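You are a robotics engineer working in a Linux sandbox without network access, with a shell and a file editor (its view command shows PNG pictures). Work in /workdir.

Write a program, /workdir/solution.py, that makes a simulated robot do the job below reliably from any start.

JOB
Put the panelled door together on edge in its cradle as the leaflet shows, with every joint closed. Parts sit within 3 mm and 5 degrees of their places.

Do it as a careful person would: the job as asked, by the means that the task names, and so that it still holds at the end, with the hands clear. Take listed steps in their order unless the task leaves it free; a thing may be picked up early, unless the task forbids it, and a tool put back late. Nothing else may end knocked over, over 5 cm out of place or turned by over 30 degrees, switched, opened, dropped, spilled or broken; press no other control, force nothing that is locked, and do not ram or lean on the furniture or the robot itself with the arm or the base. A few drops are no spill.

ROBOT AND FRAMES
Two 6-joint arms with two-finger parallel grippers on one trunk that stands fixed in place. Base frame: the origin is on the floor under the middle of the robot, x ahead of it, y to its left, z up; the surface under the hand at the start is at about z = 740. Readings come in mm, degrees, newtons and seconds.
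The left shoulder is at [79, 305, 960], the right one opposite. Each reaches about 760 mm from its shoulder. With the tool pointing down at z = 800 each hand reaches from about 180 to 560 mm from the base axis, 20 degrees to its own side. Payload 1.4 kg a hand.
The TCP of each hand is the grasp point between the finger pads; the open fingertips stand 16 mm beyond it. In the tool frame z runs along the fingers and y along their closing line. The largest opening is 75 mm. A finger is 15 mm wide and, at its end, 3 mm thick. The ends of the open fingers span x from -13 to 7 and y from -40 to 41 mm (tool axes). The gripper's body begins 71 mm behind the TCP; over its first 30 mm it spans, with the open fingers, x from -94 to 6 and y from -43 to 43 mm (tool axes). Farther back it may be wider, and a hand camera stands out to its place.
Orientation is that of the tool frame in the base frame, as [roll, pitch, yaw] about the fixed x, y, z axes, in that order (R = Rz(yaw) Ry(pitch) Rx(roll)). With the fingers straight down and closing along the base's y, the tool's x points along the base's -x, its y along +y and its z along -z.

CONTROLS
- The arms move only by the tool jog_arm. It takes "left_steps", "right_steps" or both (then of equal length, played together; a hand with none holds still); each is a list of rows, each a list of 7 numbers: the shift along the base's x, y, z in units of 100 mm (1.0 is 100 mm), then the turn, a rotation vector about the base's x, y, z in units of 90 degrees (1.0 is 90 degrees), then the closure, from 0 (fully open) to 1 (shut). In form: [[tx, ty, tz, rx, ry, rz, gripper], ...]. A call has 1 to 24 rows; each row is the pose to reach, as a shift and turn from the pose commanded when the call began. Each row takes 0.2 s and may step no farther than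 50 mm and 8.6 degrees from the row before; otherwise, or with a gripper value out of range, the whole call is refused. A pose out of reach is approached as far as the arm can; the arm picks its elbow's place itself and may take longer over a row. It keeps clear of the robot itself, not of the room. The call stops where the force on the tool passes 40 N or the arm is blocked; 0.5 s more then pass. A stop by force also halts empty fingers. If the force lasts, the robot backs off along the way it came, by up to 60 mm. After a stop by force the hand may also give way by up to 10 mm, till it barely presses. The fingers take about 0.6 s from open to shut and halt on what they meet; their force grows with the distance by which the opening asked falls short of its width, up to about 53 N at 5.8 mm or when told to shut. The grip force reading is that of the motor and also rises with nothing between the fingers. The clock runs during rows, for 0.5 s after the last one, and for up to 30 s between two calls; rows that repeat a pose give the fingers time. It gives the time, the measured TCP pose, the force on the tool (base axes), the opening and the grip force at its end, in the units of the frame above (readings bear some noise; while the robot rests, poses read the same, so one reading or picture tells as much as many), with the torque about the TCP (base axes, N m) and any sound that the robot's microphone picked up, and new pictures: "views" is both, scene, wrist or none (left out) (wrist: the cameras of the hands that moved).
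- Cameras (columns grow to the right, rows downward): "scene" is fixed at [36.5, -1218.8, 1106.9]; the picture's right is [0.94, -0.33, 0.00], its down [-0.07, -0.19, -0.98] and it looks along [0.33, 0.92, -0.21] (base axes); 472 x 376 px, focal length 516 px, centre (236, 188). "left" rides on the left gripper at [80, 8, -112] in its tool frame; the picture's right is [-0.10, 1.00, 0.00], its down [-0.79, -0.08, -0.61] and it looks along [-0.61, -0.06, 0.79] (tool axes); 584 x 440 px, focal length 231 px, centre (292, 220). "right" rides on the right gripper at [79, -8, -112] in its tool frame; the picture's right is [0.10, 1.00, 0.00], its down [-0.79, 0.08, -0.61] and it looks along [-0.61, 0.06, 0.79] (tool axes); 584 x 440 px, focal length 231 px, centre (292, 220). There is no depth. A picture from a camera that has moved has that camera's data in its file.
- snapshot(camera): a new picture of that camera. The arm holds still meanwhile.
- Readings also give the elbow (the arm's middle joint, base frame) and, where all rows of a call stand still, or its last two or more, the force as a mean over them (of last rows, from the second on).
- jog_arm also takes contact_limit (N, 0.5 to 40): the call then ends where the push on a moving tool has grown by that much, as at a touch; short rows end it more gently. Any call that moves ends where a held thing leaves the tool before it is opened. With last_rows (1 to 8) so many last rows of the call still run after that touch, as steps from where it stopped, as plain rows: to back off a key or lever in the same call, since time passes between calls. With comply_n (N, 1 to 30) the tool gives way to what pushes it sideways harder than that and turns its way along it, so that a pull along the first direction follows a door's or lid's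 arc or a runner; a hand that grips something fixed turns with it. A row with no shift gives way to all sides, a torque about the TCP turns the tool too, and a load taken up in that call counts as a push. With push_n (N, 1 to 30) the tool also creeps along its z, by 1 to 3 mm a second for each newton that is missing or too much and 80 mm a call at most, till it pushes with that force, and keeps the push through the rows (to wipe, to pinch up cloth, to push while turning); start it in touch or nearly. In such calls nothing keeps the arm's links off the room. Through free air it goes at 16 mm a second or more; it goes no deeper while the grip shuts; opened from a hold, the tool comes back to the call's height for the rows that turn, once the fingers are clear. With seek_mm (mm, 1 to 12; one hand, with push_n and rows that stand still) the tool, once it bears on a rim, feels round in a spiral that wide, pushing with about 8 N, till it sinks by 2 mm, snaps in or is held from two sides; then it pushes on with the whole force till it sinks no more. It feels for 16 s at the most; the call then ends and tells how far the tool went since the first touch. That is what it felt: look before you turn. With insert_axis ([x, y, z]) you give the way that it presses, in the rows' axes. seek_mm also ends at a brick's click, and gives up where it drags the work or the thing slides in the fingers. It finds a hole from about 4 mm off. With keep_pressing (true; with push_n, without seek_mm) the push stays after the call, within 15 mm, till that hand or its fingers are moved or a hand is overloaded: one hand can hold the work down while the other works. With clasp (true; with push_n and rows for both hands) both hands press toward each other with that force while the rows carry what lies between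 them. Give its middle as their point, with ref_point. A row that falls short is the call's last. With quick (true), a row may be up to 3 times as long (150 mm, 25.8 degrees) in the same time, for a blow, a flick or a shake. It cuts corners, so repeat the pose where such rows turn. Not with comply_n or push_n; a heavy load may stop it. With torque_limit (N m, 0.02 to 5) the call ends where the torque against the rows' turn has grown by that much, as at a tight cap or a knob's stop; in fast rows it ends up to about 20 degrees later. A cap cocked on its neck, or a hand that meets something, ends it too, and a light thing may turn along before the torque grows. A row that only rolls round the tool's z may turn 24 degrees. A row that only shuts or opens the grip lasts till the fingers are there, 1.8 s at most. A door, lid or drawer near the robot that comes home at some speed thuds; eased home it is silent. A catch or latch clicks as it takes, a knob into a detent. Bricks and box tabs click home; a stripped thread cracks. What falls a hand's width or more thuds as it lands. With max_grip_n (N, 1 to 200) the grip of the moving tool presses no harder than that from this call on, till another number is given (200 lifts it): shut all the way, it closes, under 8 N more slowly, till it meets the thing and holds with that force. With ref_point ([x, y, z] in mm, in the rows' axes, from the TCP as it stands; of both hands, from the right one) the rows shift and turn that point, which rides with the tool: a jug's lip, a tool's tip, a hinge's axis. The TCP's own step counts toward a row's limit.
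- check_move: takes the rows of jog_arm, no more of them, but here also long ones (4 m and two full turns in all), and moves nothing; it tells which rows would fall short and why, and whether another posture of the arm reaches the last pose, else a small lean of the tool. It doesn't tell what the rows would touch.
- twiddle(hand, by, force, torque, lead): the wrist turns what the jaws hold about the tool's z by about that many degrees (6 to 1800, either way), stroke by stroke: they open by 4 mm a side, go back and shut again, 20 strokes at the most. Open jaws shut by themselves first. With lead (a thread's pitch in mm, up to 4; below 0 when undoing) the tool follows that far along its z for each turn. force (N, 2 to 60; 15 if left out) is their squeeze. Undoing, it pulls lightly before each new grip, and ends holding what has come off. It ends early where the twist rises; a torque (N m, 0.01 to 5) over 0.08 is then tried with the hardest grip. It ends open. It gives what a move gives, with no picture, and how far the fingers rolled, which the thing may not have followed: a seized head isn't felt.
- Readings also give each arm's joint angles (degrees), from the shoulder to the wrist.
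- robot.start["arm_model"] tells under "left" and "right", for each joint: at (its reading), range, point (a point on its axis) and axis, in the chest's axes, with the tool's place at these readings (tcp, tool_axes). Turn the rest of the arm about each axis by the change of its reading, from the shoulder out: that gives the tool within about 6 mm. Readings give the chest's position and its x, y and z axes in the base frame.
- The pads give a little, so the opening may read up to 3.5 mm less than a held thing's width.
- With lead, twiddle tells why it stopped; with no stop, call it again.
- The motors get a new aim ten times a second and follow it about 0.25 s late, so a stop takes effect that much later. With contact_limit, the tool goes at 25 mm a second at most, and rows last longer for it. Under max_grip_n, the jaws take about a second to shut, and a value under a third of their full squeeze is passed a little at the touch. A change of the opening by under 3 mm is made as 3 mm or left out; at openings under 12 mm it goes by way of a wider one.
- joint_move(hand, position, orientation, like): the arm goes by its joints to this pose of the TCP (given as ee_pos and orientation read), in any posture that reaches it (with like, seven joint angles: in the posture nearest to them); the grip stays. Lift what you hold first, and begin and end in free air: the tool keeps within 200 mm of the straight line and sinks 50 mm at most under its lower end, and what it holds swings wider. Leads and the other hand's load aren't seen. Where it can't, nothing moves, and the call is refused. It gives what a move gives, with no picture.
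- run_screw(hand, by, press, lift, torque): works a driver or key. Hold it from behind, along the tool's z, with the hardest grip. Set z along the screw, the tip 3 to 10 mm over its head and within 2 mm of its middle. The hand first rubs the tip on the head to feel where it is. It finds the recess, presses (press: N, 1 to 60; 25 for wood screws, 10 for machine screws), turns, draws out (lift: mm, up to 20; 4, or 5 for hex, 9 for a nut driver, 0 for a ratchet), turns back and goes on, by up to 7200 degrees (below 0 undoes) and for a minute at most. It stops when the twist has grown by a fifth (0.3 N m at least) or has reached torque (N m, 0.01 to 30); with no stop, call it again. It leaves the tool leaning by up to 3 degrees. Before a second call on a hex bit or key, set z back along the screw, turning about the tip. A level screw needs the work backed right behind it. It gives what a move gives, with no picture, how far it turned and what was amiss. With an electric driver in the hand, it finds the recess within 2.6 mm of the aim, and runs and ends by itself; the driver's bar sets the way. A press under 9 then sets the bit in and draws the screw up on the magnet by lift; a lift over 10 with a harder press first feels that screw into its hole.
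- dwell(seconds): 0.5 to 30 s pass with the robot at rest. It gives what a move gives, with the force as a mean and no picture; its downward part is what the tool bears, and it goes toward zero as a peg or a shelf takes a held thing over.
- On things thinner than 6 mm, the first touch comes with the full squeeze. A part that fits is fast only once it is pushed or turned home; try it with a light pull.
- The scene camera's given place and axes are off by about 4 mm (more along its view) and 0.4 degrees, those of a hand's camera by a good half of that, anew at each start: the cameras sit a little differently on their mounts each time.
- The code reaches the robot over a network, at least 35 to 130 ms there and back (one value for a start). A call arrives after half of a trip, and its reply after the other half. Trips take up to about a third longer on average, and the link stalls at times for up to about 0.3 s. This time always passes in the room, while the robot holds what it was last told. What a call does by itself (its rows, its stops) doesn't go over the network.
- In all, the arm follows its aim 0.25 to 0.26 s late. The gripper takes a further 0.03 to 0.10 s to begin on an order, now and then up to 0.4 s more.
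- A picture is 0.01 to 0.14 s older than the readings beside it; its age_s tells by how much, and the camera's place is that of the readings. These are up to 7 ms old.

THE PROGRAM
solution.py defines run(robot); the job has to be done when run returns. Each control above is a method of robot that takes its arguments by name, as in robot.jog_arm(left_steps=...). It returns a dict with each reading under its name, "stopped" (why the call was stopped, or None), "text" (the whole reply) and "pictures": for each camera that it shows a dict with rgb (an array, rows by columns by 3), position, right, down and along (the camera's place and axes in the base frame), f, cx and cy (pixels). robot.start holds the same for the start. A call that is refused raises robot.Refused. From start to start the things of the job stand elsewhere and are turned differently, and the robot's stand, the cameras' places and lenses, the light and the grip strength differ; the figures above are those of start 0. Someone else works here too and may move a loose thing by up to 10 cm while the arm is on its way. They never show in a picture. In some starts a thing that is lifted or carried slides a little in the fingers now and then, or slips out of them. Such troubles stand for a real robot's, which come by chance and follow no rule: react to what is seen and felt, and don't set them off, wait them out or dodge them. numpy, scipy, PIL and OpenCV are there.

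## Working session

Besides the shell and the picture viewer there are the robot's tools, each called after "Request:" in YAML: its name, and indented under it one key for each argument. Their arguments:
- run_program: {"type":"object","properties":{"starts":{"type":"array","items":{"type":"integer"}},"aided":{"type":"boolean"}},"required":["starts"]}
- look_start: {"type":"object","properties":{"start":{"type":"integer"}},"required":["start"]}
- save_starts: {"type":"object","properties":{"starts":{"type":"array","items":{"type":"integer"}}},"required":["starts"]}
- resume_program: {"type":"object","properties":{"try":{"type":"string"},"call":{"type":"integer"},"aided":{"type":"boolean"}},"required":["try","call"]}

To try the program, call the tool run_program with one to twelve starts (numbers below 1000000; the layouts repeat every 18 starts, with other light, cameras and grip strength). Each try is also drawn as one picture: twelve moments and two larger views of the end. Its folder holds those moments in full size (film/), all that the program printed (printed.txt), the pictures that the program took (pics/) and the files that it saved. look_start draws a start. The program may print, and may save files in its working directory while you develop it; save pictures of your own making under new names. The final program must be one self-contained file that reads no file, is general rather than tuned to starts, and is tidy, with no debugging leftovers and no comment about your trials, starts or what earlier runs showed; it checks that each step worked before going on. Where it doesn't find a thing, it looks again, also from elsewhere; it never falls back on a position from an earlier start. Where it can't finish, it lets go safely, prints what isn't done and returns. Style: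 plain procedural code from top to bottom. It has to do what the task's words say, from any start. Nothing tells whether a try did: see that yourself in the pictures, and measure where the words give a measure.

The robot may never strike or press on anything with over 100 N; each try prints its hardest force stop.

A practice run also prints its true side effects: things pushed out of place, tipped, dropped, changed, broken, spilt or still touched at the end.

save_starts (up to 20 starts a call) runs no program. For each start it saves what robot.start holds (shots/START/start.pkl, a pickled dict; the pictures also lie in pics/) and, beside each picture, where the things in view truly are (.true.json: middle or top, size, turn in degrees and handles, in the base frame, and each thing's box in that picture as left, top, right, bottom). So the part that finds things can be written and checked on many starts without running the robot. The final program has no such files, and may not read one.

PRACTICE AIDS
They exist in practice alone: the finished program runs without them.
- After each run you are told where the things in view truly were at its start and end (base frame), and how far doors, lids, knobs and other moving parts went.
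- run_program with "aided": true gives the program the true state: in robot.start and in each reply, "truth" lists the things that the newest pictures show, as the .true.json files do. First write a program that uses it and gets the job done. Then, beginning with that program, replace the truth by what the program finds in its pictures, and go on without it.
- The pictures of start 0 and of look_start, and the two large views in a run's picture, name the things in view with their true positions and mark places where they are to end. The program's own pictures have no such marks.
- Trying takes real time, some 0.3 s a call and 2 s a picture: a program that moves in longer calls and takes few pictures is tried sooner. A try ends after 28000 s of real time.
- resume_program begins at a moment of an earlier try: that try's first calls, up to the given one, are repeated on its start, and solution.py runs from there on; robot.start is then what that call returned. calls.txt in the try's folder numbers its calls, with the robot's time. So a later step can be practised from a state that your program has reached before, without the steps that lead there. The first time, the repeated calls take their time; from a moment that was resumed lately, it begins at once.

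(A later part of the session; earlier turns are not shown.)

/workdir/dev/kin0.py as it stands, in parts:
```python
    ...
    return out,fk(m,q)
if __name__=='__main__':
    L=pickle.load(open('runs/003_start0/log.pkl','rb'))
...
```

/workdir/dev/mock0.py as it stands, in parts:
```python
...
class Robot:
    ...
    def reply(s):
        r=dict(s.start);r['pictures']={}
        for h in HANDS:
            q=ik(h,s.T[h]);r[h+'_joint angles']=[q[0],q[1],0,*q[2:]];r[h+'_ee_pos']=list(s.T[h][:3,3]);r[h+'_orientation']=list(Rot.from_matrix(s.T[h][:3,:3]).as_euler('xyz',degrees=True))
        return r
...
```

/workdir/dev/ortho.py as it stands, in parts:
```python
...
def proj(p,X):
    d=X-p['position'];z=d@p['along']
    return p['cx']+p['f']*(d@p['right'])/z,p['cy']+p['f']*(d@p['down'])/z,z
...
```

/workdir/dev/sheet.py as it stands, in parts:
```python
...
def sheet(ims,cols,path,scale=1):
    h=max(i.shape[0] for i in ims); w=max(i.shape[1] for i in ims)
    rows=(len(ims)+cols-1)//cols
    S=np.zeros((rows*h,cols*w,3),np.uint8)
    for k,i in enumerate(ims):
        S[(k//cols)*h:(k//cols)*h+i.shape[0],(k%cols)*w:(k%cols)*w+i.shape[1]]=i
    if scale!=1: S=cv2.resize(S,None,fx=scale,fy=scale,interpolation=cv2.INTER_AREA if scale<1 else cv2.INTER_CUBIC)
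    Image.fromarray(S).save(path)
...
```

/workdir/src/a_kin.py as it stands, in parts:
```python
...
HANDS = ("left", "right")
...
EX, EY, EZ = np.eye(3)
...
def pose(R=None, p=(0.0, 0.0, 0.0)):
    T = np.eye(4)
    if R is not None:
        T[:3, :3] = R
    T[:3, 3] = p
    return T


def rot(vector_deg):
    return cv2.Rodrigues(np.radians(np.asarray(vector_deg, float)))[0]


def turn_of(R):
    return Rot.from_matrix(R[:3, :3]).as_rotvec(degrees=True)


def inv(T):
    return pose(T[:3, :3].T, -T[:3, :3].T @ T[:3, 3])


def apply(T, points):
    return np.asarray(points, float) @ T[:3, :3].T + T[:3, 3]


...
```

View /workdir/dev/s.png

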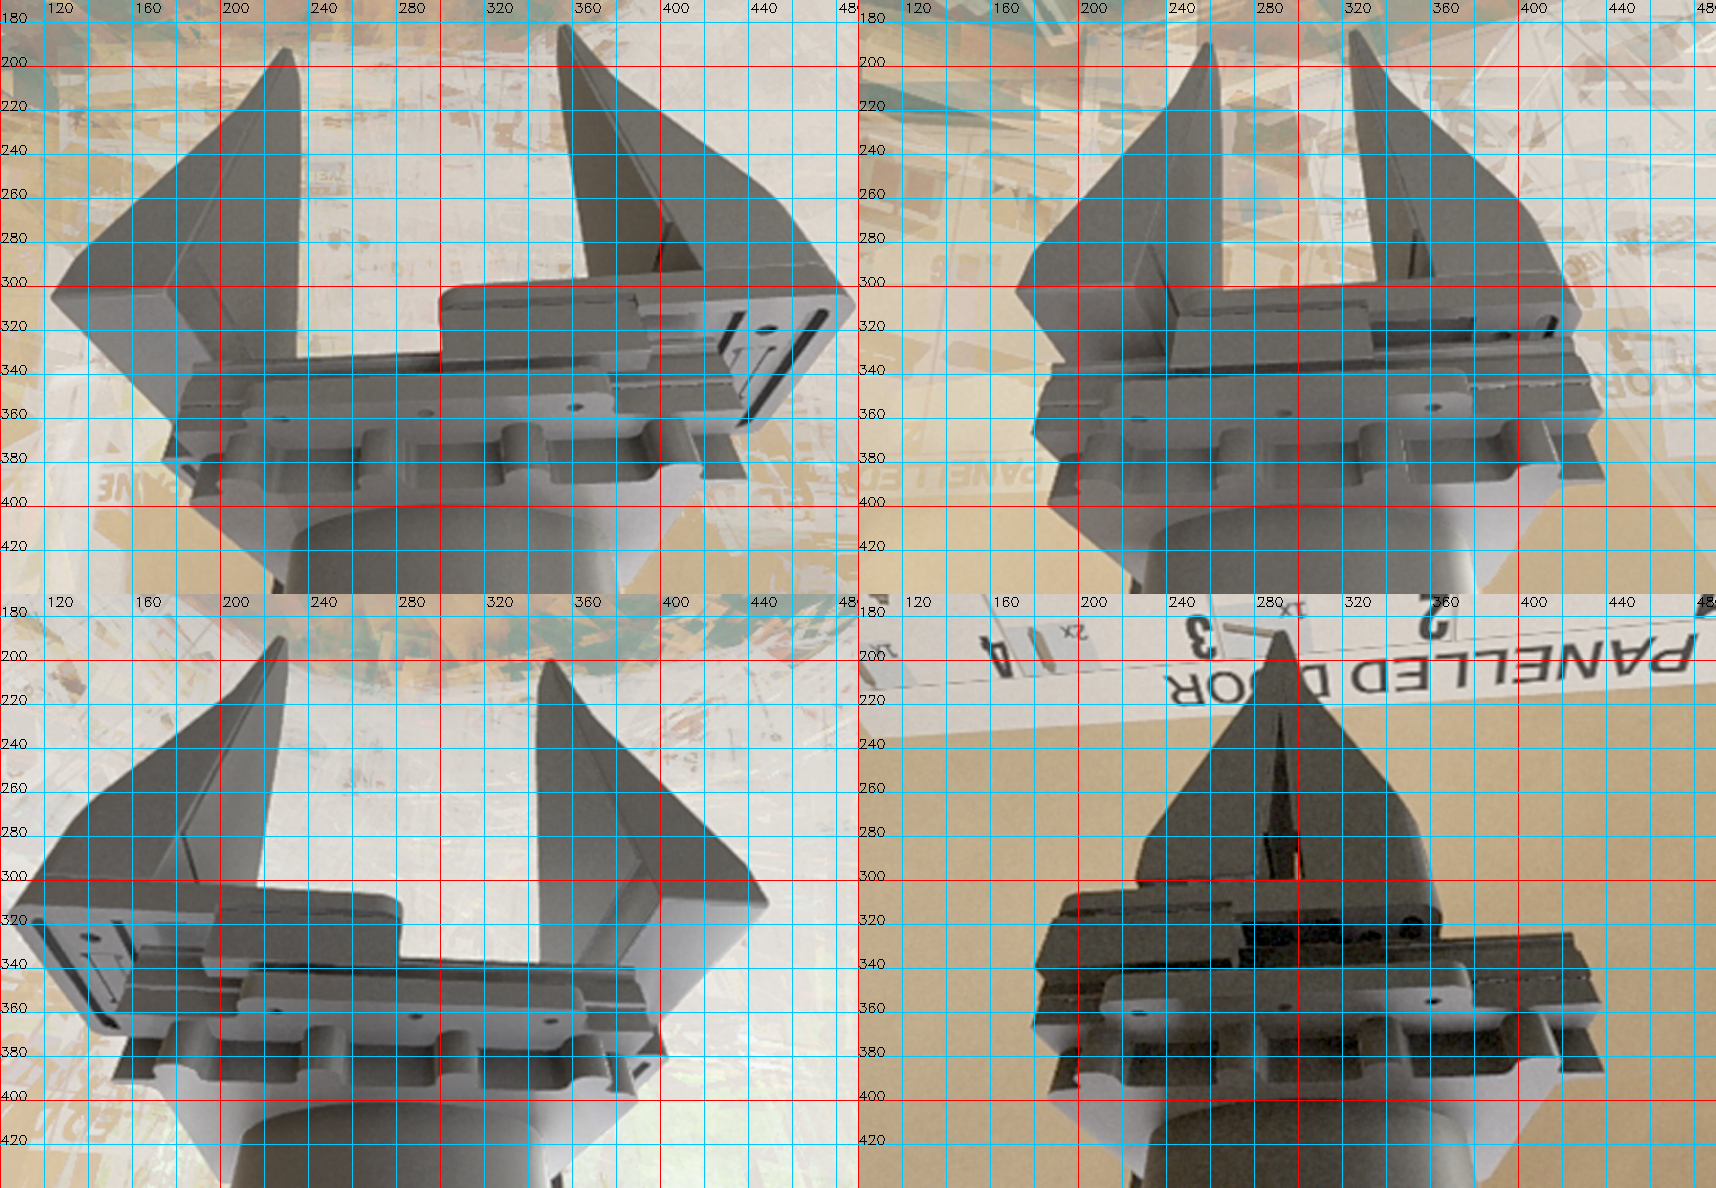

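```bash
cd /workdir; cat > src/b_see.py <<'E'


# ---------------------------------------------------------------- edges of box models in a picture

def solid(boxes, rims=(), stuff="ash"):
    """A part made of boxes (x0, x1, y0, y1, z0, z1), with points along its edges and along further rims."""
    boxes = np.array(boxes, float)
    low, high = boxes[:, 0::2], boxes[:, 1::2]
    lines = []
    for lo, hi in zip(low, high):
        for k in range(3):
            i, j = (k + 1) % 3, (k + 2) % 3
            for a in (lo[i], hi[i]):
                for b in (lo[j], hi[j]):
                    start, end = lo.copy(), hi.copy()
                    start[i] = end[i] = a
                    start[j] = end[j] = b
                    lines.append((start, end, True))
    lines += [(np.array(a, float), np.array(b, float), False) for a, b in rims]
    points, tangents, room, ids = [], [], [], []
    for n, (start, end, boxed) in enumerate(lines):
        length = np.linalg.norm(end - start)
        t = (end - start) / length
        s = np.arange(0.5, length, 1.0)
        P = start + s[:, None] * t
        if boxed:
            u, v = np.roll(t, 1) * 0.02, np.roll(t, 2) * 0.02
            Q = P[:, None, None] + np.array([u + v, u - v, v - u, -u - v])[:, None]
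            keep = np.all((Q > low) & (Q < high), -1).any(-1).sum(-1) % 2 == 1
            P, s = P[keep], s[keep]
        points.append(P)
        tangents.append(np.tile(t, (len(P), 1)))
        room.append(np.minimum(s, length - s))
        ids.append(np.c_[np.full(len(P), n), s / length])
    return {"low": low, "high": high, "points": np.vstack(points), "tangents": np.vstack(tangents),
            "room": np.concatenate(room), "stuff": stuff, "ids": np.vstack(ids), "lines": lines}


def gripper_mask(hand, opening, shape):
    """Where a hand's camera sees its own gripper."""
    s = np.clip(opening / 75.0, 0, 1)
    outlines = [([(291, 187), (292, 210), (290, 335), (245, 335), (221, 299), (228, 279), (279, 213)],
                 [(230, 192), (236, 210), (235, 335), (187, 350), (123, 305), (135, 287), (215, 215)]),
                ([(292, 187), (304, 212), (350, 270), (366, 316), (345, 360), (303, 300), (291, 200)],
                 [(357, 182), (377, 206), (452, 259), (488, 307), (440, 364), (367, 300), (353, 195)]),
                ([(188, 305), (360, 298), (360, 340), (180, 340)], [(300, 300), (480, 290), (440, 340), (300, 340)]),
                ([(187, 335), (428, 326), (438, 386), (383, 441), (224, 441), (186, 398), (173, 378)],) * 2]
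    mask = np.zeros(shape[:2], np.uint8)
    for shut, wide in outlines:
        cv2.fillPoly(mask, [np.round((1 - s) * np.array(shut) + s * np.array(wide)).astype(np.int32)], 1)
    mask = cv2.dilate(mask, cv2.getStructuringElement(cv2.MORPH_ELLIPSE, (19, 19)))
    return (mask if hand == "left" else mask[:, ::-1]) > 0


def camera_pose(picture):
    u, _, vt = np.linalg.svd(np.array([picture["right"], picture["down"], picture["along"]]).T)
    return pose(u @ vt, picture["position"])


def project(view, X):
    return view["f"] * X[..., :2] / np.maximum(X[..., 2:], 1.0) + view["centre"]


def cast(scene, rays):
    """Depth, index of the thing and face normal where rays from the camera first meet the scene."""
    depth, thing, normal = np.full(len(rays), np.inf), np.full(len(rays), -1), np.zeros((len(rays), 3))
    for k, (model, T) in enumerate(scene):
        origin = -T[:3, :3].T @ T[:3, 3]
        d = 1.0 / (rays @ T[:3, :3] + 1e-12)[:, None]
        a, b = (model["low"] - origin) * d, (model["high"] - origin) * d
        near = np.minimum(a, b)
        enter = near.max(-1)
        enter[(enter > np.maximum(a, b).min(-1)) | (enter < 0)] = np.inf
        box = enter.argmin(1)
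        first = enter[np.arange(len(rays)), box]
        hit = np.flatnonzero(first < depth)
        depth[hit], thing[hit] = first[hit], k
        normal[hit] = T[:3, :3].T[near[hit, box[hit]].argmax(-1)]
    return depth, thing, normal


def visible_edges(view, scene, wanted, spacing=5.0):
    """Points on the edges that should show. The scene lists (model, pose in the camera's frame)."""
    height, width = view["mask"].shape
    found = []
    for k in wanted:
        model, T = scene[k]
        X, t = apply(T, model["points"]), model["tangents"] @ T[:3, :3].T
        uv = project(view, X)
        step = project(view, X + t) - uv
        speed = np.linalg.norm(step, axis=1) + 1e-9
        i = np.flatnonzero((X[:, 2] > 15) & np.all((uv > 4) & (uv < (width - 5, height - 5)), 1)
                           & (model["room"] * speed > 1.5))
        i = i[~view["mask"][uv[i, 1].astype(int), uv[i, 0].astype(int)]]
        i = i[np.diff(np.floor(np.cumsum(speed[i]) / spacing), prepend=-1) > 0]
        found.append((np.full(len(i), k), i, X[i], uv[i], step[i] / speed[i, None]))
    thing, index, X, uv, along = (np.concatenate(a) for a in zip(*found))
    across = np.c_[-along[:, 1], along[:, 0]]
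    pixels = np.vstack([uv, uv - 1.2 * across, uv + 1.2 * across])
    depth, hit, normal = cast(scene, np.c_[(pixels - view["centre"]) / view["f"], np.ones(len(pixels))])
    depth, hit, normal = depth.reshape(3, -1), hit.reshape(3, -1), normal.reshape(3, -1, 3)
    stuff = np.array([m["stuff"] for m, _ in scene] + [""])[hit]
    alike = (stuff[1] == stuff[2]) & (np.abs((normal[1] * normal[2]).sum(1)) > 0.9)
    rim = np.abs(depth[1] - X[:, 2]) + np.abs(depth[2] - X[:, 2]) < 0.1 * X[:, 2]
    keep = (depth[0] > X[:, 2] - 0.7) & ((hit[1] == thing) | (hit[2] == thing)) & (~alike | rim)
    keep &= (stuff[1] != "robot") & (stuff[2] != "robot")
    outward = (hit[2] < 0).astype(float) - (hit[1] < 0)
    edges = {"thing": thing, "index": index, "X": X, "uv": uv, "across": across, "outward": outward}
    return {key: value[keep] for key, value in edges.items()}


def edge_profiles(view, edges, reach):
    """How much of an edge the picture shows at each half pixel across the expected edges."""
    s = np.arange(-reach - 0.5, reach + 0.51, 0.5)
    across = edges["across"]
    along = np.c_[across[:, 1], -across[:, 0]]
    grid = (edges["uv"][:, None] + s[:, None] * across[:, None]).astype(np.float32)
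    strips = [cv2.remap(view["rgb"], grid + np.float32(a * along[:, None]), None, cv2.INTER_CUBIC,
                        borderMode=cv2.BORDER_REPLICATE) for a in (-1.6, 0.0, 1.6)]
    colour = sum(strips) / 3
    gradient = np.linalg.norm(colour[:, 2:] - colour[:, :-2], axis=-1) / np.sqrt(3)
    gradient /= 0.35 + colour[:, 1:-1].mean(-1) / 180
    redness = (colour[..., 0] - colour[..., 1]) / (colour.sum(-1) + 40)
    redness = np.pad(redness, ((0, 0), (3, 3)), "edge")
    drop = (redness[:, :-8] - redness[:, 8:]) * edges["outward"][:, None]
    trust = np.where(edges["outward"][:, None] != 0, np.clip(0.6 + 14 * drop, 0.05, 1.2), 0.8)
    hidden = cv2.remap(view["mask"].astype(np.uint8), grid[:, 1:-1].copy(), None, cv2.INTER_NEAREST,
                       borderMode=cv2.BORDER_CONSTANT, borderValue=1) > 0
    left, middle, right = gradient[:, :-2], gradient[:, 1:-1], gradient[:, 2:]
    peak = (middle > left) & (middle >= right) & (middle > 3) & ~hidden[:, 1:-1]
    peak &= middle > 0.45 * cv2.dilate(gradient, np.ones((1, 9), np.uint8))[:, 1:-1]
    place = s[2:-2] + 0.25 * (left - right) / np.minimum(left - 2 * middle + right, -1e-6) * peak
    strength = peak * trust[:, 1:-1] * middle ** 2 / (middle ** 2 + 100)
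    return place, strength


def nearest_edges(place, strength, blur):
    """For each expected offset, the offset of the likeliest edge and how well it fits."""
    rows = np.arange(len(place))[:, None]
    top = np.argsort(-strength, 1)[:, :8]
    at, weight = place[rows, top], strength[rows, top]
    s = (np.arange(place.shape[1]) - (place.shape[1] - 1) / 2) * 0.5
    fit = weight[:, None] / (1 + ((at[:, None] - s[:, None]) / blur) ** 2) ** 2
    best = fit.argmax(-1)
    return at[rows, best], fit.max(-1)


def edge_jacobian(view, edges):
    """Pixels across each edge per mm of shift and per degree of turn about the camera, in its axes."""
    X, n = edges["X"], edges["across"]
    g = np.c_[n, -(n * X[:, :2]).sum(1) / X[:, 2]] * (view["f"] / X[:, 2:])
    return np.c_[g, np.radians(np.cross(X, g))]


def align(view, edges, J, tries, reach):
    """Best unit-variance parameters e for edges that move by J @ e, searched from several guesses."""
    place, strength = edge_profiles(view, edges, reach)
    rows = np.arange(len(J))
    E = np.random.default_rng(0).normal(size=(tries, J.shape[1])) * 1.1
    E[0] = 0
    for blur in [b for b in (6.0, 3.0) if b < reach / 2] + [1.6, 0.9]:
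        at, fit = nearest_edges(place, strength, blur)
        for _ in range(4):
            moved = E @ J.T
            cell = np.round(2 * moved + (place.shape[1] - 1) / 2).astype(int)
            inside = (cell >= 0) & (cell < place.shape[1])
            cell = np.clip(cell, 0, place.shape[1] - 1)
            target, quality = at[rows, cell], fit[rows, cell] * inside
            weight = quality / (0.7 * blur) ** 2
            score = quality.sum(1) - 0.5 * (E ** 2).sum(1)
            used = E
            H = (J.T * weight[:, None]) @ J + np.eye(J.shape[1])
            E = np.linalg.solve(H, ((weight * target) @ J)[..., None])[..., 0]
        order = np.argsort(-score)
        best = order[0]
        result = E[best], target[best], quality[best]
        E = E[order[:max(1, len(E) // 2)]]
    return result


def make_view(picture, hand=None, opening=75.0):
    rgb = np.asarray(picture["rgb"], np.float32)
    mask = gripper_mask(hand, opening, rgb.shape) if hand else np.zeros(rgb.shape[:2], bool)
    return {"rgb": rgb, "mask": mask, "f": picture["f"], "centre": np.array([picture["cx"], picture["cy"]]) - 0.5}
E
cat > dev/models0.py <<'E'
D0=dict(bx=40,by=168,bz=8,ux=24,uy0=105,uy1=154,uz=26,px=10.5,py=140.5,
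 mx=4.4,gx=3.2,m0=112,m1=132,mm=9,body=67,tx=4,ty=10,mty=9,rg=3.2,fx=5.5,ex=2.5,fy=36,fz=61,hx=48,hy=65,hz=25)
def rect(z,x,y0,y1): return [((-x,y0,z),(-x,y1,z)),((x,y0,z),(x,y1,z))]
def models(d):
    g=type('g',(),d)
    M={}
    b=[(-g.bx,g.bx,-g.by,g.by,0,g.bz)]
    for s in (1,-1):
        f=lambda a,b:sorted((s*a,s*b))
        b+=[(-g.ux,g.ux,*f(g.py,g.uy1),g.bz,g.uz),(g.px,g.ux,*f(g.uy0,g.py),g.bz,g.uz),(-g.ux,-g.px,*f(g.uy0,g.py),g.bz,g.uz)]
    M['cradle']=solid(b,stuff='beech')
    r=rect(18,g.mx,-g.mm,g.mm)
    for s in (1,-1): r+=rect(18,g.mx,s*g.m0,s*g.m1)+rect(18,g.gx,s*g.mm,s*g.m0)+[((-g.mx,s*g.m1,18),(g.mx,s*g.m1,18))]
    M['stile']=solid([(-10,10,-140,140,-18,18)],r)
    for n,w,t in(('rail',18,g.ty),('muntin',16,g.mty)):
        M[n]=solid([(-10,10,-w,w,-g.body,g.body),(-g.tx,g.tx,-t,t,g.body,87),(-g.tx,g.tx,-t,t,-87,-g.body)])
    M['panel']=solid([(-g.ex,g.ex,-50,50,-75,75),(-g.fx,g.fx,-g.fy,g.fy,-g.fz,g.fz)],stuff='walnut')
    M['holder']=solid([(-g.hx,g.hx,-g.hy,g.hy,0,g.hz)],stuff='beech')
    return M
def truth_pose(t):
    R=rot(t['yaw']*EZ);A=rot(-90*EZ)
    if 'stile' in t['name']: return 'stile',pose(R@rot(t['tilt']*EX)@A,t['centre'])
    if 'rail' in t['name'] or 'muntin' in t['name']: return t['name'][4:],pose(R@rot(90*EX)@A,t['centre'])
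    if t['name']=='walnut panel': return 'panel',pose(R@A,t['centre'])
    if t['name']=='panel holder': return 'holder',pose(R@A,(*t['centre'][:2],740))
    return None,None
def twist(e): return pose(rot(e[3:]),e[:3])
def overlay(view,ed,q=None,s=2,target=None):
    im=cv2.resize(view['rgb'].astype('u1'),None,fx=s,fy=s,interpolation=cv2.INTER_CUBIC)
    for i,uv in enumerate(ed['uv']):
        c=(0,255,255) if q is None or q[i]>.3 else (255,0,0)
        cv2.circle(im,tuple(np.round(((uv+.5)*s-.5)*16).astype(int)),14,c,-1,cv2.LINE_AA,4)
    return np.ascontiguousarray(im[::-1,::-1])
E
cat > dev/cal1.py <<'E'
import pickle,json,sys,time
sys.path.insert(0,'dev');from sheet import sheet
for f in('src/a_kin.py','src/b_see.py','dev/models0.py'): exec(open(f).read())
np.set_printoptions(precision=2,suppress=True,linewidth=200)
def world(layout,c):
    W=[('cradle',pose(None,(*c,740)))]
    for t in json.load(open(f'shots/{layout}/pics/000_scene.true.json'))['things']:
        n,T=truth_pose(t)
        if n: W.append((n,T))
    return W
def fitcam(view,C,W,M,sig=(8,3),steps=((150,30),(20,8),(1,4),(1,4)),wanted=None):
    for it,(tries,reach) in enumerate(steps):
        sc=[(M[n],inv(C)@T) for n,T in W]
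        ed=visible_edges(view,sc,wanted or range(len(sc)),8 if it==0 else 5)
        S=np.array([sig[0]]*3+[sig[1]]*3)*(1 if it==0 else .3)
        e,target,q=align(view,ed,edge_jacobian(view,ed)*S,tries,reach)
        C=C@inv(twist(e*S))
    return C,ed,q
if __name__=='__main__':
    L=pickle.load(open('runs/005_start13/log.pkl','rb'))
    W=world(13,(370,-35));M=models(D0);ims=[]
    for i in (5,9,36,44):
        h,r=L[i];v=make_view(r['pictures'][h],h,r[h+'_width']);C0=camera_pose(r['pictures'][h])
        t=time.time();C,ed,q=fitcam(v,C0,W,M)
        print(time.time()-t,C[:3,3]-C0[:3,3],turn_of(C@inv(C0)),len(q),q.mean())
        ims.append(overlay(v,ed,q))
    sheet(ims,2,'dev/s.png',.75)
E
timeout 300 python3 dev/cal1.py
```

```text
0.08215904235839844 [ -2.24 -10.6   -8.41] [-0.13 -1.6   1.16] 407 0.5884478006770092
0.08397531509399414 [-7.14 -9.05 -0.67] [ 1.15 -1.48  0.69] 438 0.5668444350052989
0.12990427017211914 [  2.47  -6.94 -12.44] [-2.56  0.62  1.18] 780 0.52002572691413
0.1549537181854248 [-0.66 -5.51 -3.15] [-2.01  0.61  1.34] 871 0.4006007679877364
```

View /workdir/dev/s.png

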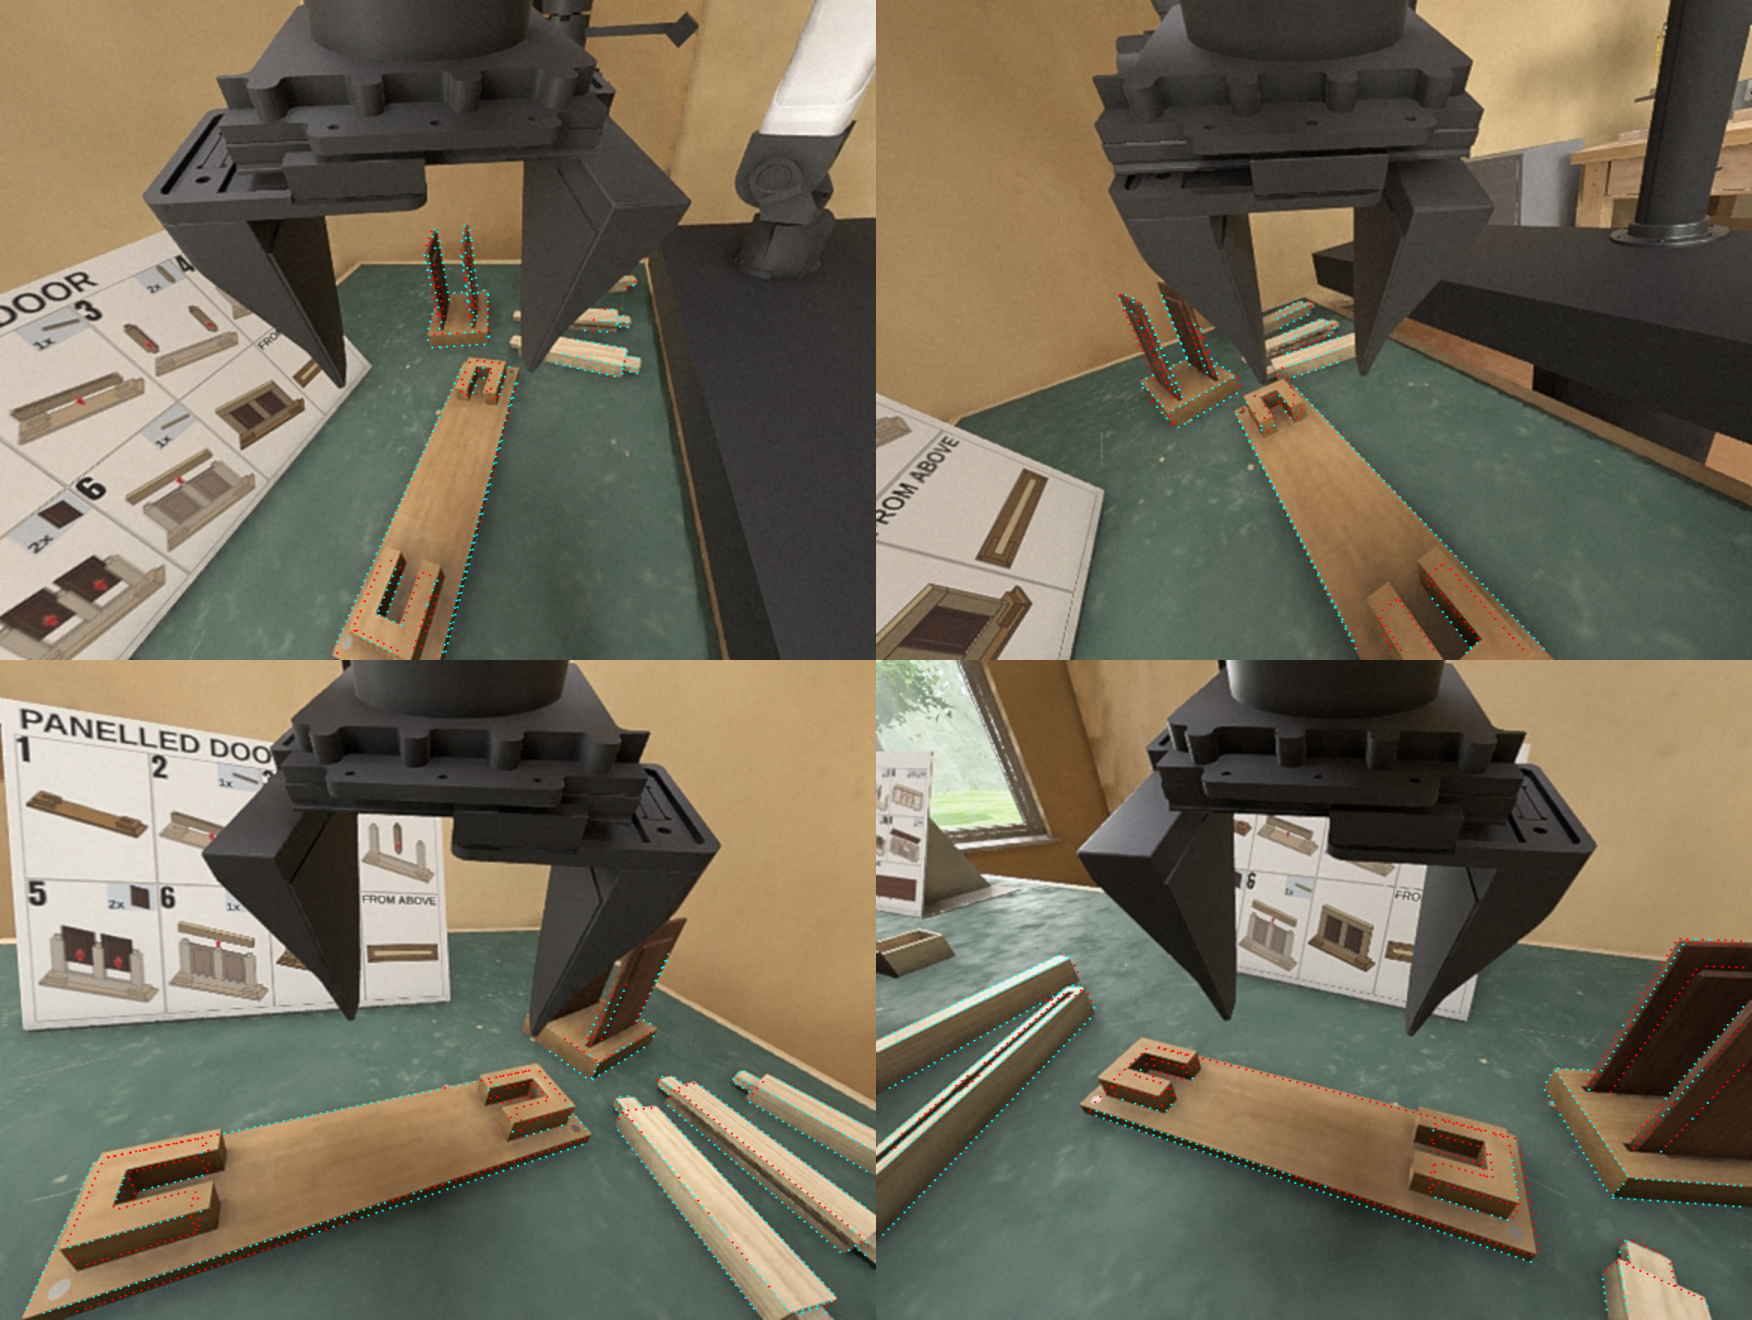

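```bash
cd /workdir; cat > dev/cal2.py <<'E'
exec(open('dev/cal1.py').read().split("if __name__")[0])
import glob
from PIL import Image
def load(run):
    V=[]
    try:
        L=pickle.load(open(run+'/log.pkl','rb'))
        for h,r in L:
            if h in HANDS and h in r.get('pictures',{}):
                V.append(dict(h=h,r=r,v=make_view(r['pictures'][h],h,r[h+'_width']),C0=camera_pose(r['pictures'][h])))
    except FileNotFoundError:
        for f in sorted(glob.glob(run+'/pics/0*_left.png'))[9:]:
            p=json.load(open(f[:-3]+'json'));p['rgb']=np.array(Image.open(f).convert('RGB'))
            v=make_view(p,'left',75);v['mask']|=gripper_mask('left',22,(440,584))
            V.append(dict(h='left',r=None,v=v,C0=camera_pose(p)))
    return V
def pts(model,ids):
    A=np.array([l[0] for l in model['lines']]);B=np.array([l[1] for l in model['lines']]);i=ids[:,0].astype(int)
    return A[i]+ids[:,1:]*(B[i]-A[i])
def ba(V,W,D,iters,free):
    keys=free;nd=len(keys);nw=3*len(W);ng=nd+nw+3
    W0=[T.copy() for n,T in W];D0_=dict(D);ext=np.zeros(3)
    for it in range(iters):
        M=models(D);Md=[models({**D,k:D[k]+.01}) for k in keys]
        H=np.zeros((ng,ng));g=np.zeros(ng);back=[];tot=[]
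        for a in V:
            if it in(0,2,4): a['C'],_,_=fitcam(a['v'],a['C0'],W,M)
            C=a['C'];sc=[(M[n],inv(C)@T) for n,T in W]
            ed=visible_edges(a['v'],sc,range(len(sc)),4)
            if len(ed['uv'])<30: back.append(None);continue
            place,st=edge_profiles(a['v'],ed,5);blur=2.5 if it<4 else 1.5 if it<7 else .9
            at,fit=nearest_edges(place,st,blur);c=(place.shape[1]-1)//2
            r=at[:,c];w=fit[:,c]/.5**2
            Jc=edge_jacobian(a['v'],ed);Jg=np.zeros((len(r),ng))
            for k,(n,T) in enumerate(W):
                m=ed['thing']==k
                if not m.any(): continue
                Tk=sc[k][1];gl=Jc[m,:3]@Tk[:3,:3];ids=M[n]['ids'][ed['index'][m]];P=pts(M[n],ids)
                for j in range(nd): Jg[m,j]=(gl*(pts(Md[j][n],ids)-P)).sum(1)/.01
                gw=Jc[m,:3]@C[:3,:3].T;Pw=P@T[:3,:3].T
                Jg[m,nd+3*k:nd+3*k+3]=np.c_[gw[:,:2],np.radians(np.cross(Pw,gw)[:,2])]
            d=(ed['uv']-a['v']['centre']);dn=(d*ed['across']).sum(1)
            gray=a['v']['rgb'].mean(-1);S=lambda p:cv2.remap(gray,p[None].astype('f4'),None,cv2.INTER_LINEAR)[0]+10
            p0=ed['uv']+r[:,None]*ed['across'];i0,i1=S(p0-1.5*ed['across']),S(p0+1.5*ed['across'])
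            Jg[:,-3:]=np.c_[dn*.01,dn*(d**2).sum(1)/231**2*.01,(i0-i1)/(i0+i1)]
            r=r-Jg[:,-3:]@ext
            Hc=(Jc.T*w)@Jc+np.eye(6)*1e-2;Hcg=(Jc.T*w)@Jg;gc=(Jc.T*w)@r
            K=np.linalg.solve(Hc,Hcg);H+=(Jg.T*w)@Jg-Hcg.T@K;g+=(Jg.T*w)@r-K.T@gc
            back.append((np.linalg.solve(Hc,gc),K));a['q']=fit[:,c];a['ed']=ed;a['H']=Hc;tot.append(r[fit[:,c]>.3])
        pr=np.r_[np.full(nd,1/9),np.tile([1/.3**2,1/.3**2,1/.3**2],len(W)),1,1,1];pr[nd:nd+2]=1e-3
        cur=np.r_[[D[k]-D0_[k] for k in keys],np.concatenate([[*(T[:2,3]-T0[:2,3]),turn_of(T@inv(T0))[2]] for (n,T),T0 in zip(W,W0)]),ext]
        x=np.linalg.solve(H+np.diag(pr),g-pr*cur)
        for j,k in enumerate(keys): D[k]+=x[j]
        for k,(n,T) in enumerate(W):
            e=x[nd+3*k:nd+3*k+3];T[:2,3]+=e[:2];T[:3,:3]=rot(e[2]*EZ)@T[:3,:3]
        ext+=x[-3:]
        for a,b in zip(V,back):
            if b: a['C']=a['C']@inv(twist(b[0]-b[1]@x))
    print('rms',np.concatenate(tot).std(),'ext',ext,'cradle',W[0][1][:3,3],turn_of(W[0][1]),'q',np.mean([a['q'].mean() for a in V if 'q' in a]))
    print({k:round(float(D[k]),2) for k in keys})
if __name__=='__main__':
    run=sys.argv[1];lay=int(sys.argv[2]);c=eval(sys.argv[3])
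    V=load(run);W=world(lay,c);D=dict(D0);D.update(ux=27,uy0=100,uy1=157,by=170)
    ba(V,W,D,12,list(D))
    pickle.dump((V,W,D),open('/tmp/ba_'+run.split('/')[-1]+'.pkl','wb'))
E
(timeout 500 python3 dev/cal2.py runs/005_start13 13 370,-35 & timeout 500 python3 dev/cal2.py runs/005_start31 13 370,-35; wait); (timeout 500 python3 dev/cal2.py runs/003_start0 0 480,-15 & timeout 500 python3 dev/cal2.py runs/004_start13 13 370,-35; wait)
```

```text
rms 0.22040650028283917 ext [-0.05 -0.    1.31] cradle [370.23 -28.96 740.  ] [0.   0.   0.05] q 0.5002347524886077
{'bx': 39.89, 'by': 170.39, 'bz': 11.77, 'ux': 26.06, 'uy0': 96.32, 'uy1': 156.44, 'uz': 33.83, 'px': 10.44, 'py': 141.05, 'mx': 4.05, 'gx': 3.25, 'm0': 112.0, 'm1': 131.86, 'mm': 9.0, 'body': 69.04, 'tx': 3.86, 'ty': 9.82, 'mty': 8.57, 'rg': 3.2, 'fx': 6.35, 'ex': 2.96, 'fy': 36.57, 'fz': 58.46, 'hx': 48.04, 'hy': 65.3, 'hz': 24.67}
rms 0.22407857914474402 ext [ 0.01 -0.    0.7 ] cradle [370.09 -29.31 740.  ] [0.   0.   0.02] q 0.6738705057726814
{'bx': 39.9, 'by': 170.37, 'bz': 11.68, 'ux': 26.0, 'uy0': 96.24, 'uy1': 156.33, 'uz': 33.78, 'px': 10.43, 'py': 140.89, 'mx': 4.04, 'gx': 3.28, 'm0': 112.0, 'm1': 131.68, 'mm': 9.0, 'body': 69.02, 'tx': 3.91, 'ty': 9.79, 'mty': 8.68, 'rg': 3.2, 'fx': 5.55, 'ex': 1.88, 'fy': 36.64, 'fz': 57.21, 'hx': 47.99, 'hy': 65.1, 'hz': 24.39}
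rms 0.16083862781540673 ext [0.13 0.01 0.72] cradle [370.01 -30.54 740.  ] [ 0.  0. -0.] q 0.6581208493450269
{'bx': 39.98, 'by': 165.76, 'bz': 11.61, 'ux': 26.08, 'uy0': 96.37, 'uy1': 156.22, 'uz': 33.76, 'px': 10.39, 'py': 140.77, 'mx': 4.21, 'gx': 3.4, 'm0': 112.0, 'm1': 131.84, 'mm': 9.0, 'body': 69.06, 'tx': 4.02, 'ty': 9.41, 'mty': 8.29, 'rg': 3.2, 'fx': 5.98, 'ex': 3.38, 'fy': 26.18, 'fz': 55.23, 'hx': 47.89, 'hy': 63.8, 'hz': 24.71}
rms 0.289088133914334 ext [0.12 0.05 0.43] cradle [476.26 -17.92 740.  ] [ 0.    0.   -0.05] q 0.43328079254429347
{'bx': 40.39, 'by': 167.55, 'bz': 6.91, 'ux': 26.36, 'uy0': 97.75, 'uy1': 156.2, 'uz': 29.09, 'px': 10.69, 'py': 138.35, 'mx': 3.2, 'gx': 3.12, 'm0': 112.0, 'm1': 127.51, 'mm': 9.0, 'body': 69.23, 'tx': 3.82, 'ty': 9.81, 'mty': 8.63, 'rg': 3.2, 'fx': 3.6, 'ex': 2.77, 'fy': 34.1, 'fz': 57.73, 'hx': 47.77, 'hy': 64.9, 'hz': 24.78}
```

```bash
cd /workdir; python3 - <<'E'
s=open('src/b_see.py').read()
old=s[s.index("    colour = sum(strips) / 3"):s.index("    redness = (colour")]
new='''    light = sum(strips) / 3
    colour = 255 * np.maximum(light, 0) ** (1 / GAMMA)
    gradient = np.linalg.norm(light[:, 2:] - light[:, :-2], axis=-1)
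    contrast = np.linalg.norm(colour[:, 4:] - colour[:, :-4], axis=-1) / (1.2 + colour[:, 2:-2].mean(-1) / 55)
'''
s=s.replace(old,new)
s=s.replace("(middle > 3) &","(contrast > 3) &").replace("np.minimum(left - 2 * middle + right, -1e-6)","np.minimum(left - 2 * middle + right, -1e-9)")
s=s.replace("middle ** 2 / (middle ** 2 + 100)","contrast ** 2 / (contrast ** 2 + 100)").replace("middle > 0.45 *","middle > 0.3 *")
s=s.replace('cv2.remap(view["rgb"], grid','cv2.remap(view["light"], grid').replace('return {"rgb": rgb, "mask": mask, "f": picture["f"], "centre"','return {"rgb": rgb, "light": (rgb / 255) ** GAMMA, "mask": mask, "f": picture["f"],\n            "centre"')
s=s.replace("def solid(","GAMMA = 1.6\n\n\ndef solid(",1)
open('src/b_see.py','w').write(s)
s=open('dev/cal2.py').read()
s=s.replace("D.update(ux=27,uy0=100,uy1=157,by=170)","D.update(ux=26,uy0=96.3,uy1=156.4,by=170.4,bz=12,uz=34,body=69,mty=8.5,mm=8.5,fz=58,fy=36,ex=3,gx=3.4,mx=4.2);GAMMA=float(sys.argv[4])").replace("V=load(run);","GAMMA=float(sys.argv[4]);V=load(run);").replace("list(D))","[k for k in D if k not in('m0','mm','rg')])").replace("print({k:round(float(D[k]),2) for k in keys})","print(' '.join(f'{k}={D[k]:.2f}' for k in keys))")
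open('dev/cal2.py','w').write(s)
E
for g in 1.0 2.2 1.7; do echo G $g; (timeout 500 python3 dev/cal2.py runs/005_start13 13 370,-30 $g & timeout 500 python3 dev/cal2.py runs/005_start31 13 370,-30 $g; wait); done;  (timeout 500 python3 dev/cal2.py runs/003_start0 0 476,-18 1.7 & timeout 500 python3 dev/cal2.py runs/004_start13 13 370,-30 1.7; wait)
```

```text
G 1.0
rms 0.20436998933065503 ext [-0.04 -0.02  0.38] cradle [370.08 -28.74 740.  ] [0.   0.   0.04] q 0.7096494421225416
bx=39.98 by=170.49 bz=11.75 ux=26.02 uy0=96.40 uy1=156.46 uz=33.86 px=10.50 py=141.06 mx=4.14 gx=3.31 m1=131.90 body=69.22 tx=4.00 ty=9.91 mty=8.63 fx=5.85 ex=2.96 fy=36.22 fz=58.23 hx=48.12 hy=65.48 hz=24.59
rms 0.20748294077604618 ext [-0.03 -0.02  0.83] cradle [370.2 -29.  740. ] [0.   0.   0.05] q 0.5899637249450975
bx=39.92 by=170.35 bz=11.74 ux=26.01 uy0=96.31 uy1=156.37 uz=33.84 px=10.47 py=140.99 mx=4.10 gx=3.29 m1=131.93 body=69.10 tx=3.93 ty=9.87 mty=8.57 fx=6.08 ex=2.94 fy=36.57 fz=58.30 hx=48.03 hy=65.30 hz=24.69
G 2.2
rms 0.18553484657261723 ext [-0.12 -0.02  0.14] cradle [370.18 -28.95 740.  ] [0.   0.   0.05] q 0.6577784005787571
bx=39.89 by=170.26 bz=11.82 ux=25.97 uy0=96.31 uy1=156.28 uz=33.92 px=10.50 py=140.94 mx=4.12 gx=3.28 m1=131.83 body=69.41 tx=4.04 ty=10.02 mty=8.47 fx=5.63 ex=2.91 fy=35.78 fz=58.50 hx=48.05 hy=65.34 hz=24.78
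rms 0.19698550803499446 ext [-0.09 -0.02  0.02] cradle [370.08 -28.72 740.  ] [0.   0.   0.03] q 0.7102834313084069
bx=39.95 by=170.45 bz=11.74 ux=26.00 uy0=96.39 uy1=156.41 uz=33.86 px=10.50 py=141.04 mx=4.17 gx=3.32 m1=131.86 body=69.31 tx=4.04 ty=10.06 mty=8.60 fx=5.57 ex=2.95 fy=35.91 fz=57.61 hx=48.08 hy=65.44 hz=24.51
G 1.7
rms 0.19497852366900426 ext [-0.07 -0.02  0.39] cradle [370.15 -28.95 740.  ] [0.   0.   0.04] q 0.6592561411248679
bx=39.91 by=170.32 bz=11.80 ux=25.99 uy0=96.31 uy1=156.33 uz=33.90 px=10.49 py=140.97 mx=4.12 gx=3.28 m1=131.86 body=69.20 tx=3.99 ty=9.99 mty=8.53 fx=5.72 ex=2.91 fy=36.07 fz=58.39 hx=48.06 hy=65.35 hz=24.75
rms 0.19811385556030134 ext [-0.07 -0.02  0.14] cradle [370.08 -28.74 740.  ] [0.   0.   0.03] q 0.7195865522460739
bx=39.96 by=170.48 bz=11.74 ux=26.01 uy0=96.40 uy1=156.44 uz=33.86 px=10.50 py=141.04 mx=4.16 gx=3.32 m1=131.89 body=69.27 tx=4.03 ty=10.03 mty=8.60 fx=5.63 ex=2.95 fy=35.98 fz=57.53 hx=48.10 hy=65.46 hz=24.54
rms 0.15361174554796783 ext [ 0.15 -0.04  0.06] cradle [370.1  -30.12 740.  ] [0.   0.   0.03] q 0.7808731392065094
bx=39.96 by=169.99 bz=11.62 ux=26.02 uy0=96.15 uy1=155.99 uz=33.75 px=10.45 py=140.51 mx=4.20 gx=3.38 m1=131.82 body=68.98 tx=4.12 ty=9.92 mty=8.16 fx=5.64 ex=3.05 fy=29.66 fz=54.35 hx=47.87 hy=65.23 hz=24.79
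rms 0.2870372476674242 ext [ 0.35 -0.05  0.23] cradle [472.07 -19.37 740.  ] [ 0.    0.   -0.34] q 0.3759868470629726
bx=39.96 by=166.17 bz=11.83 ux=26.03 uy0=92.50 uy1=152.32 uz=34.03 px=10.63 py=139.16 mx=4.05 gx=3.30 m1=132.28 body=69.50 tx=3.80 ty=9.90 mty=8.63 fx=5.86 ex=2.87 fy=33.87 fz=56.23 hx=47.20 hy=64.88 hz=25.12
```

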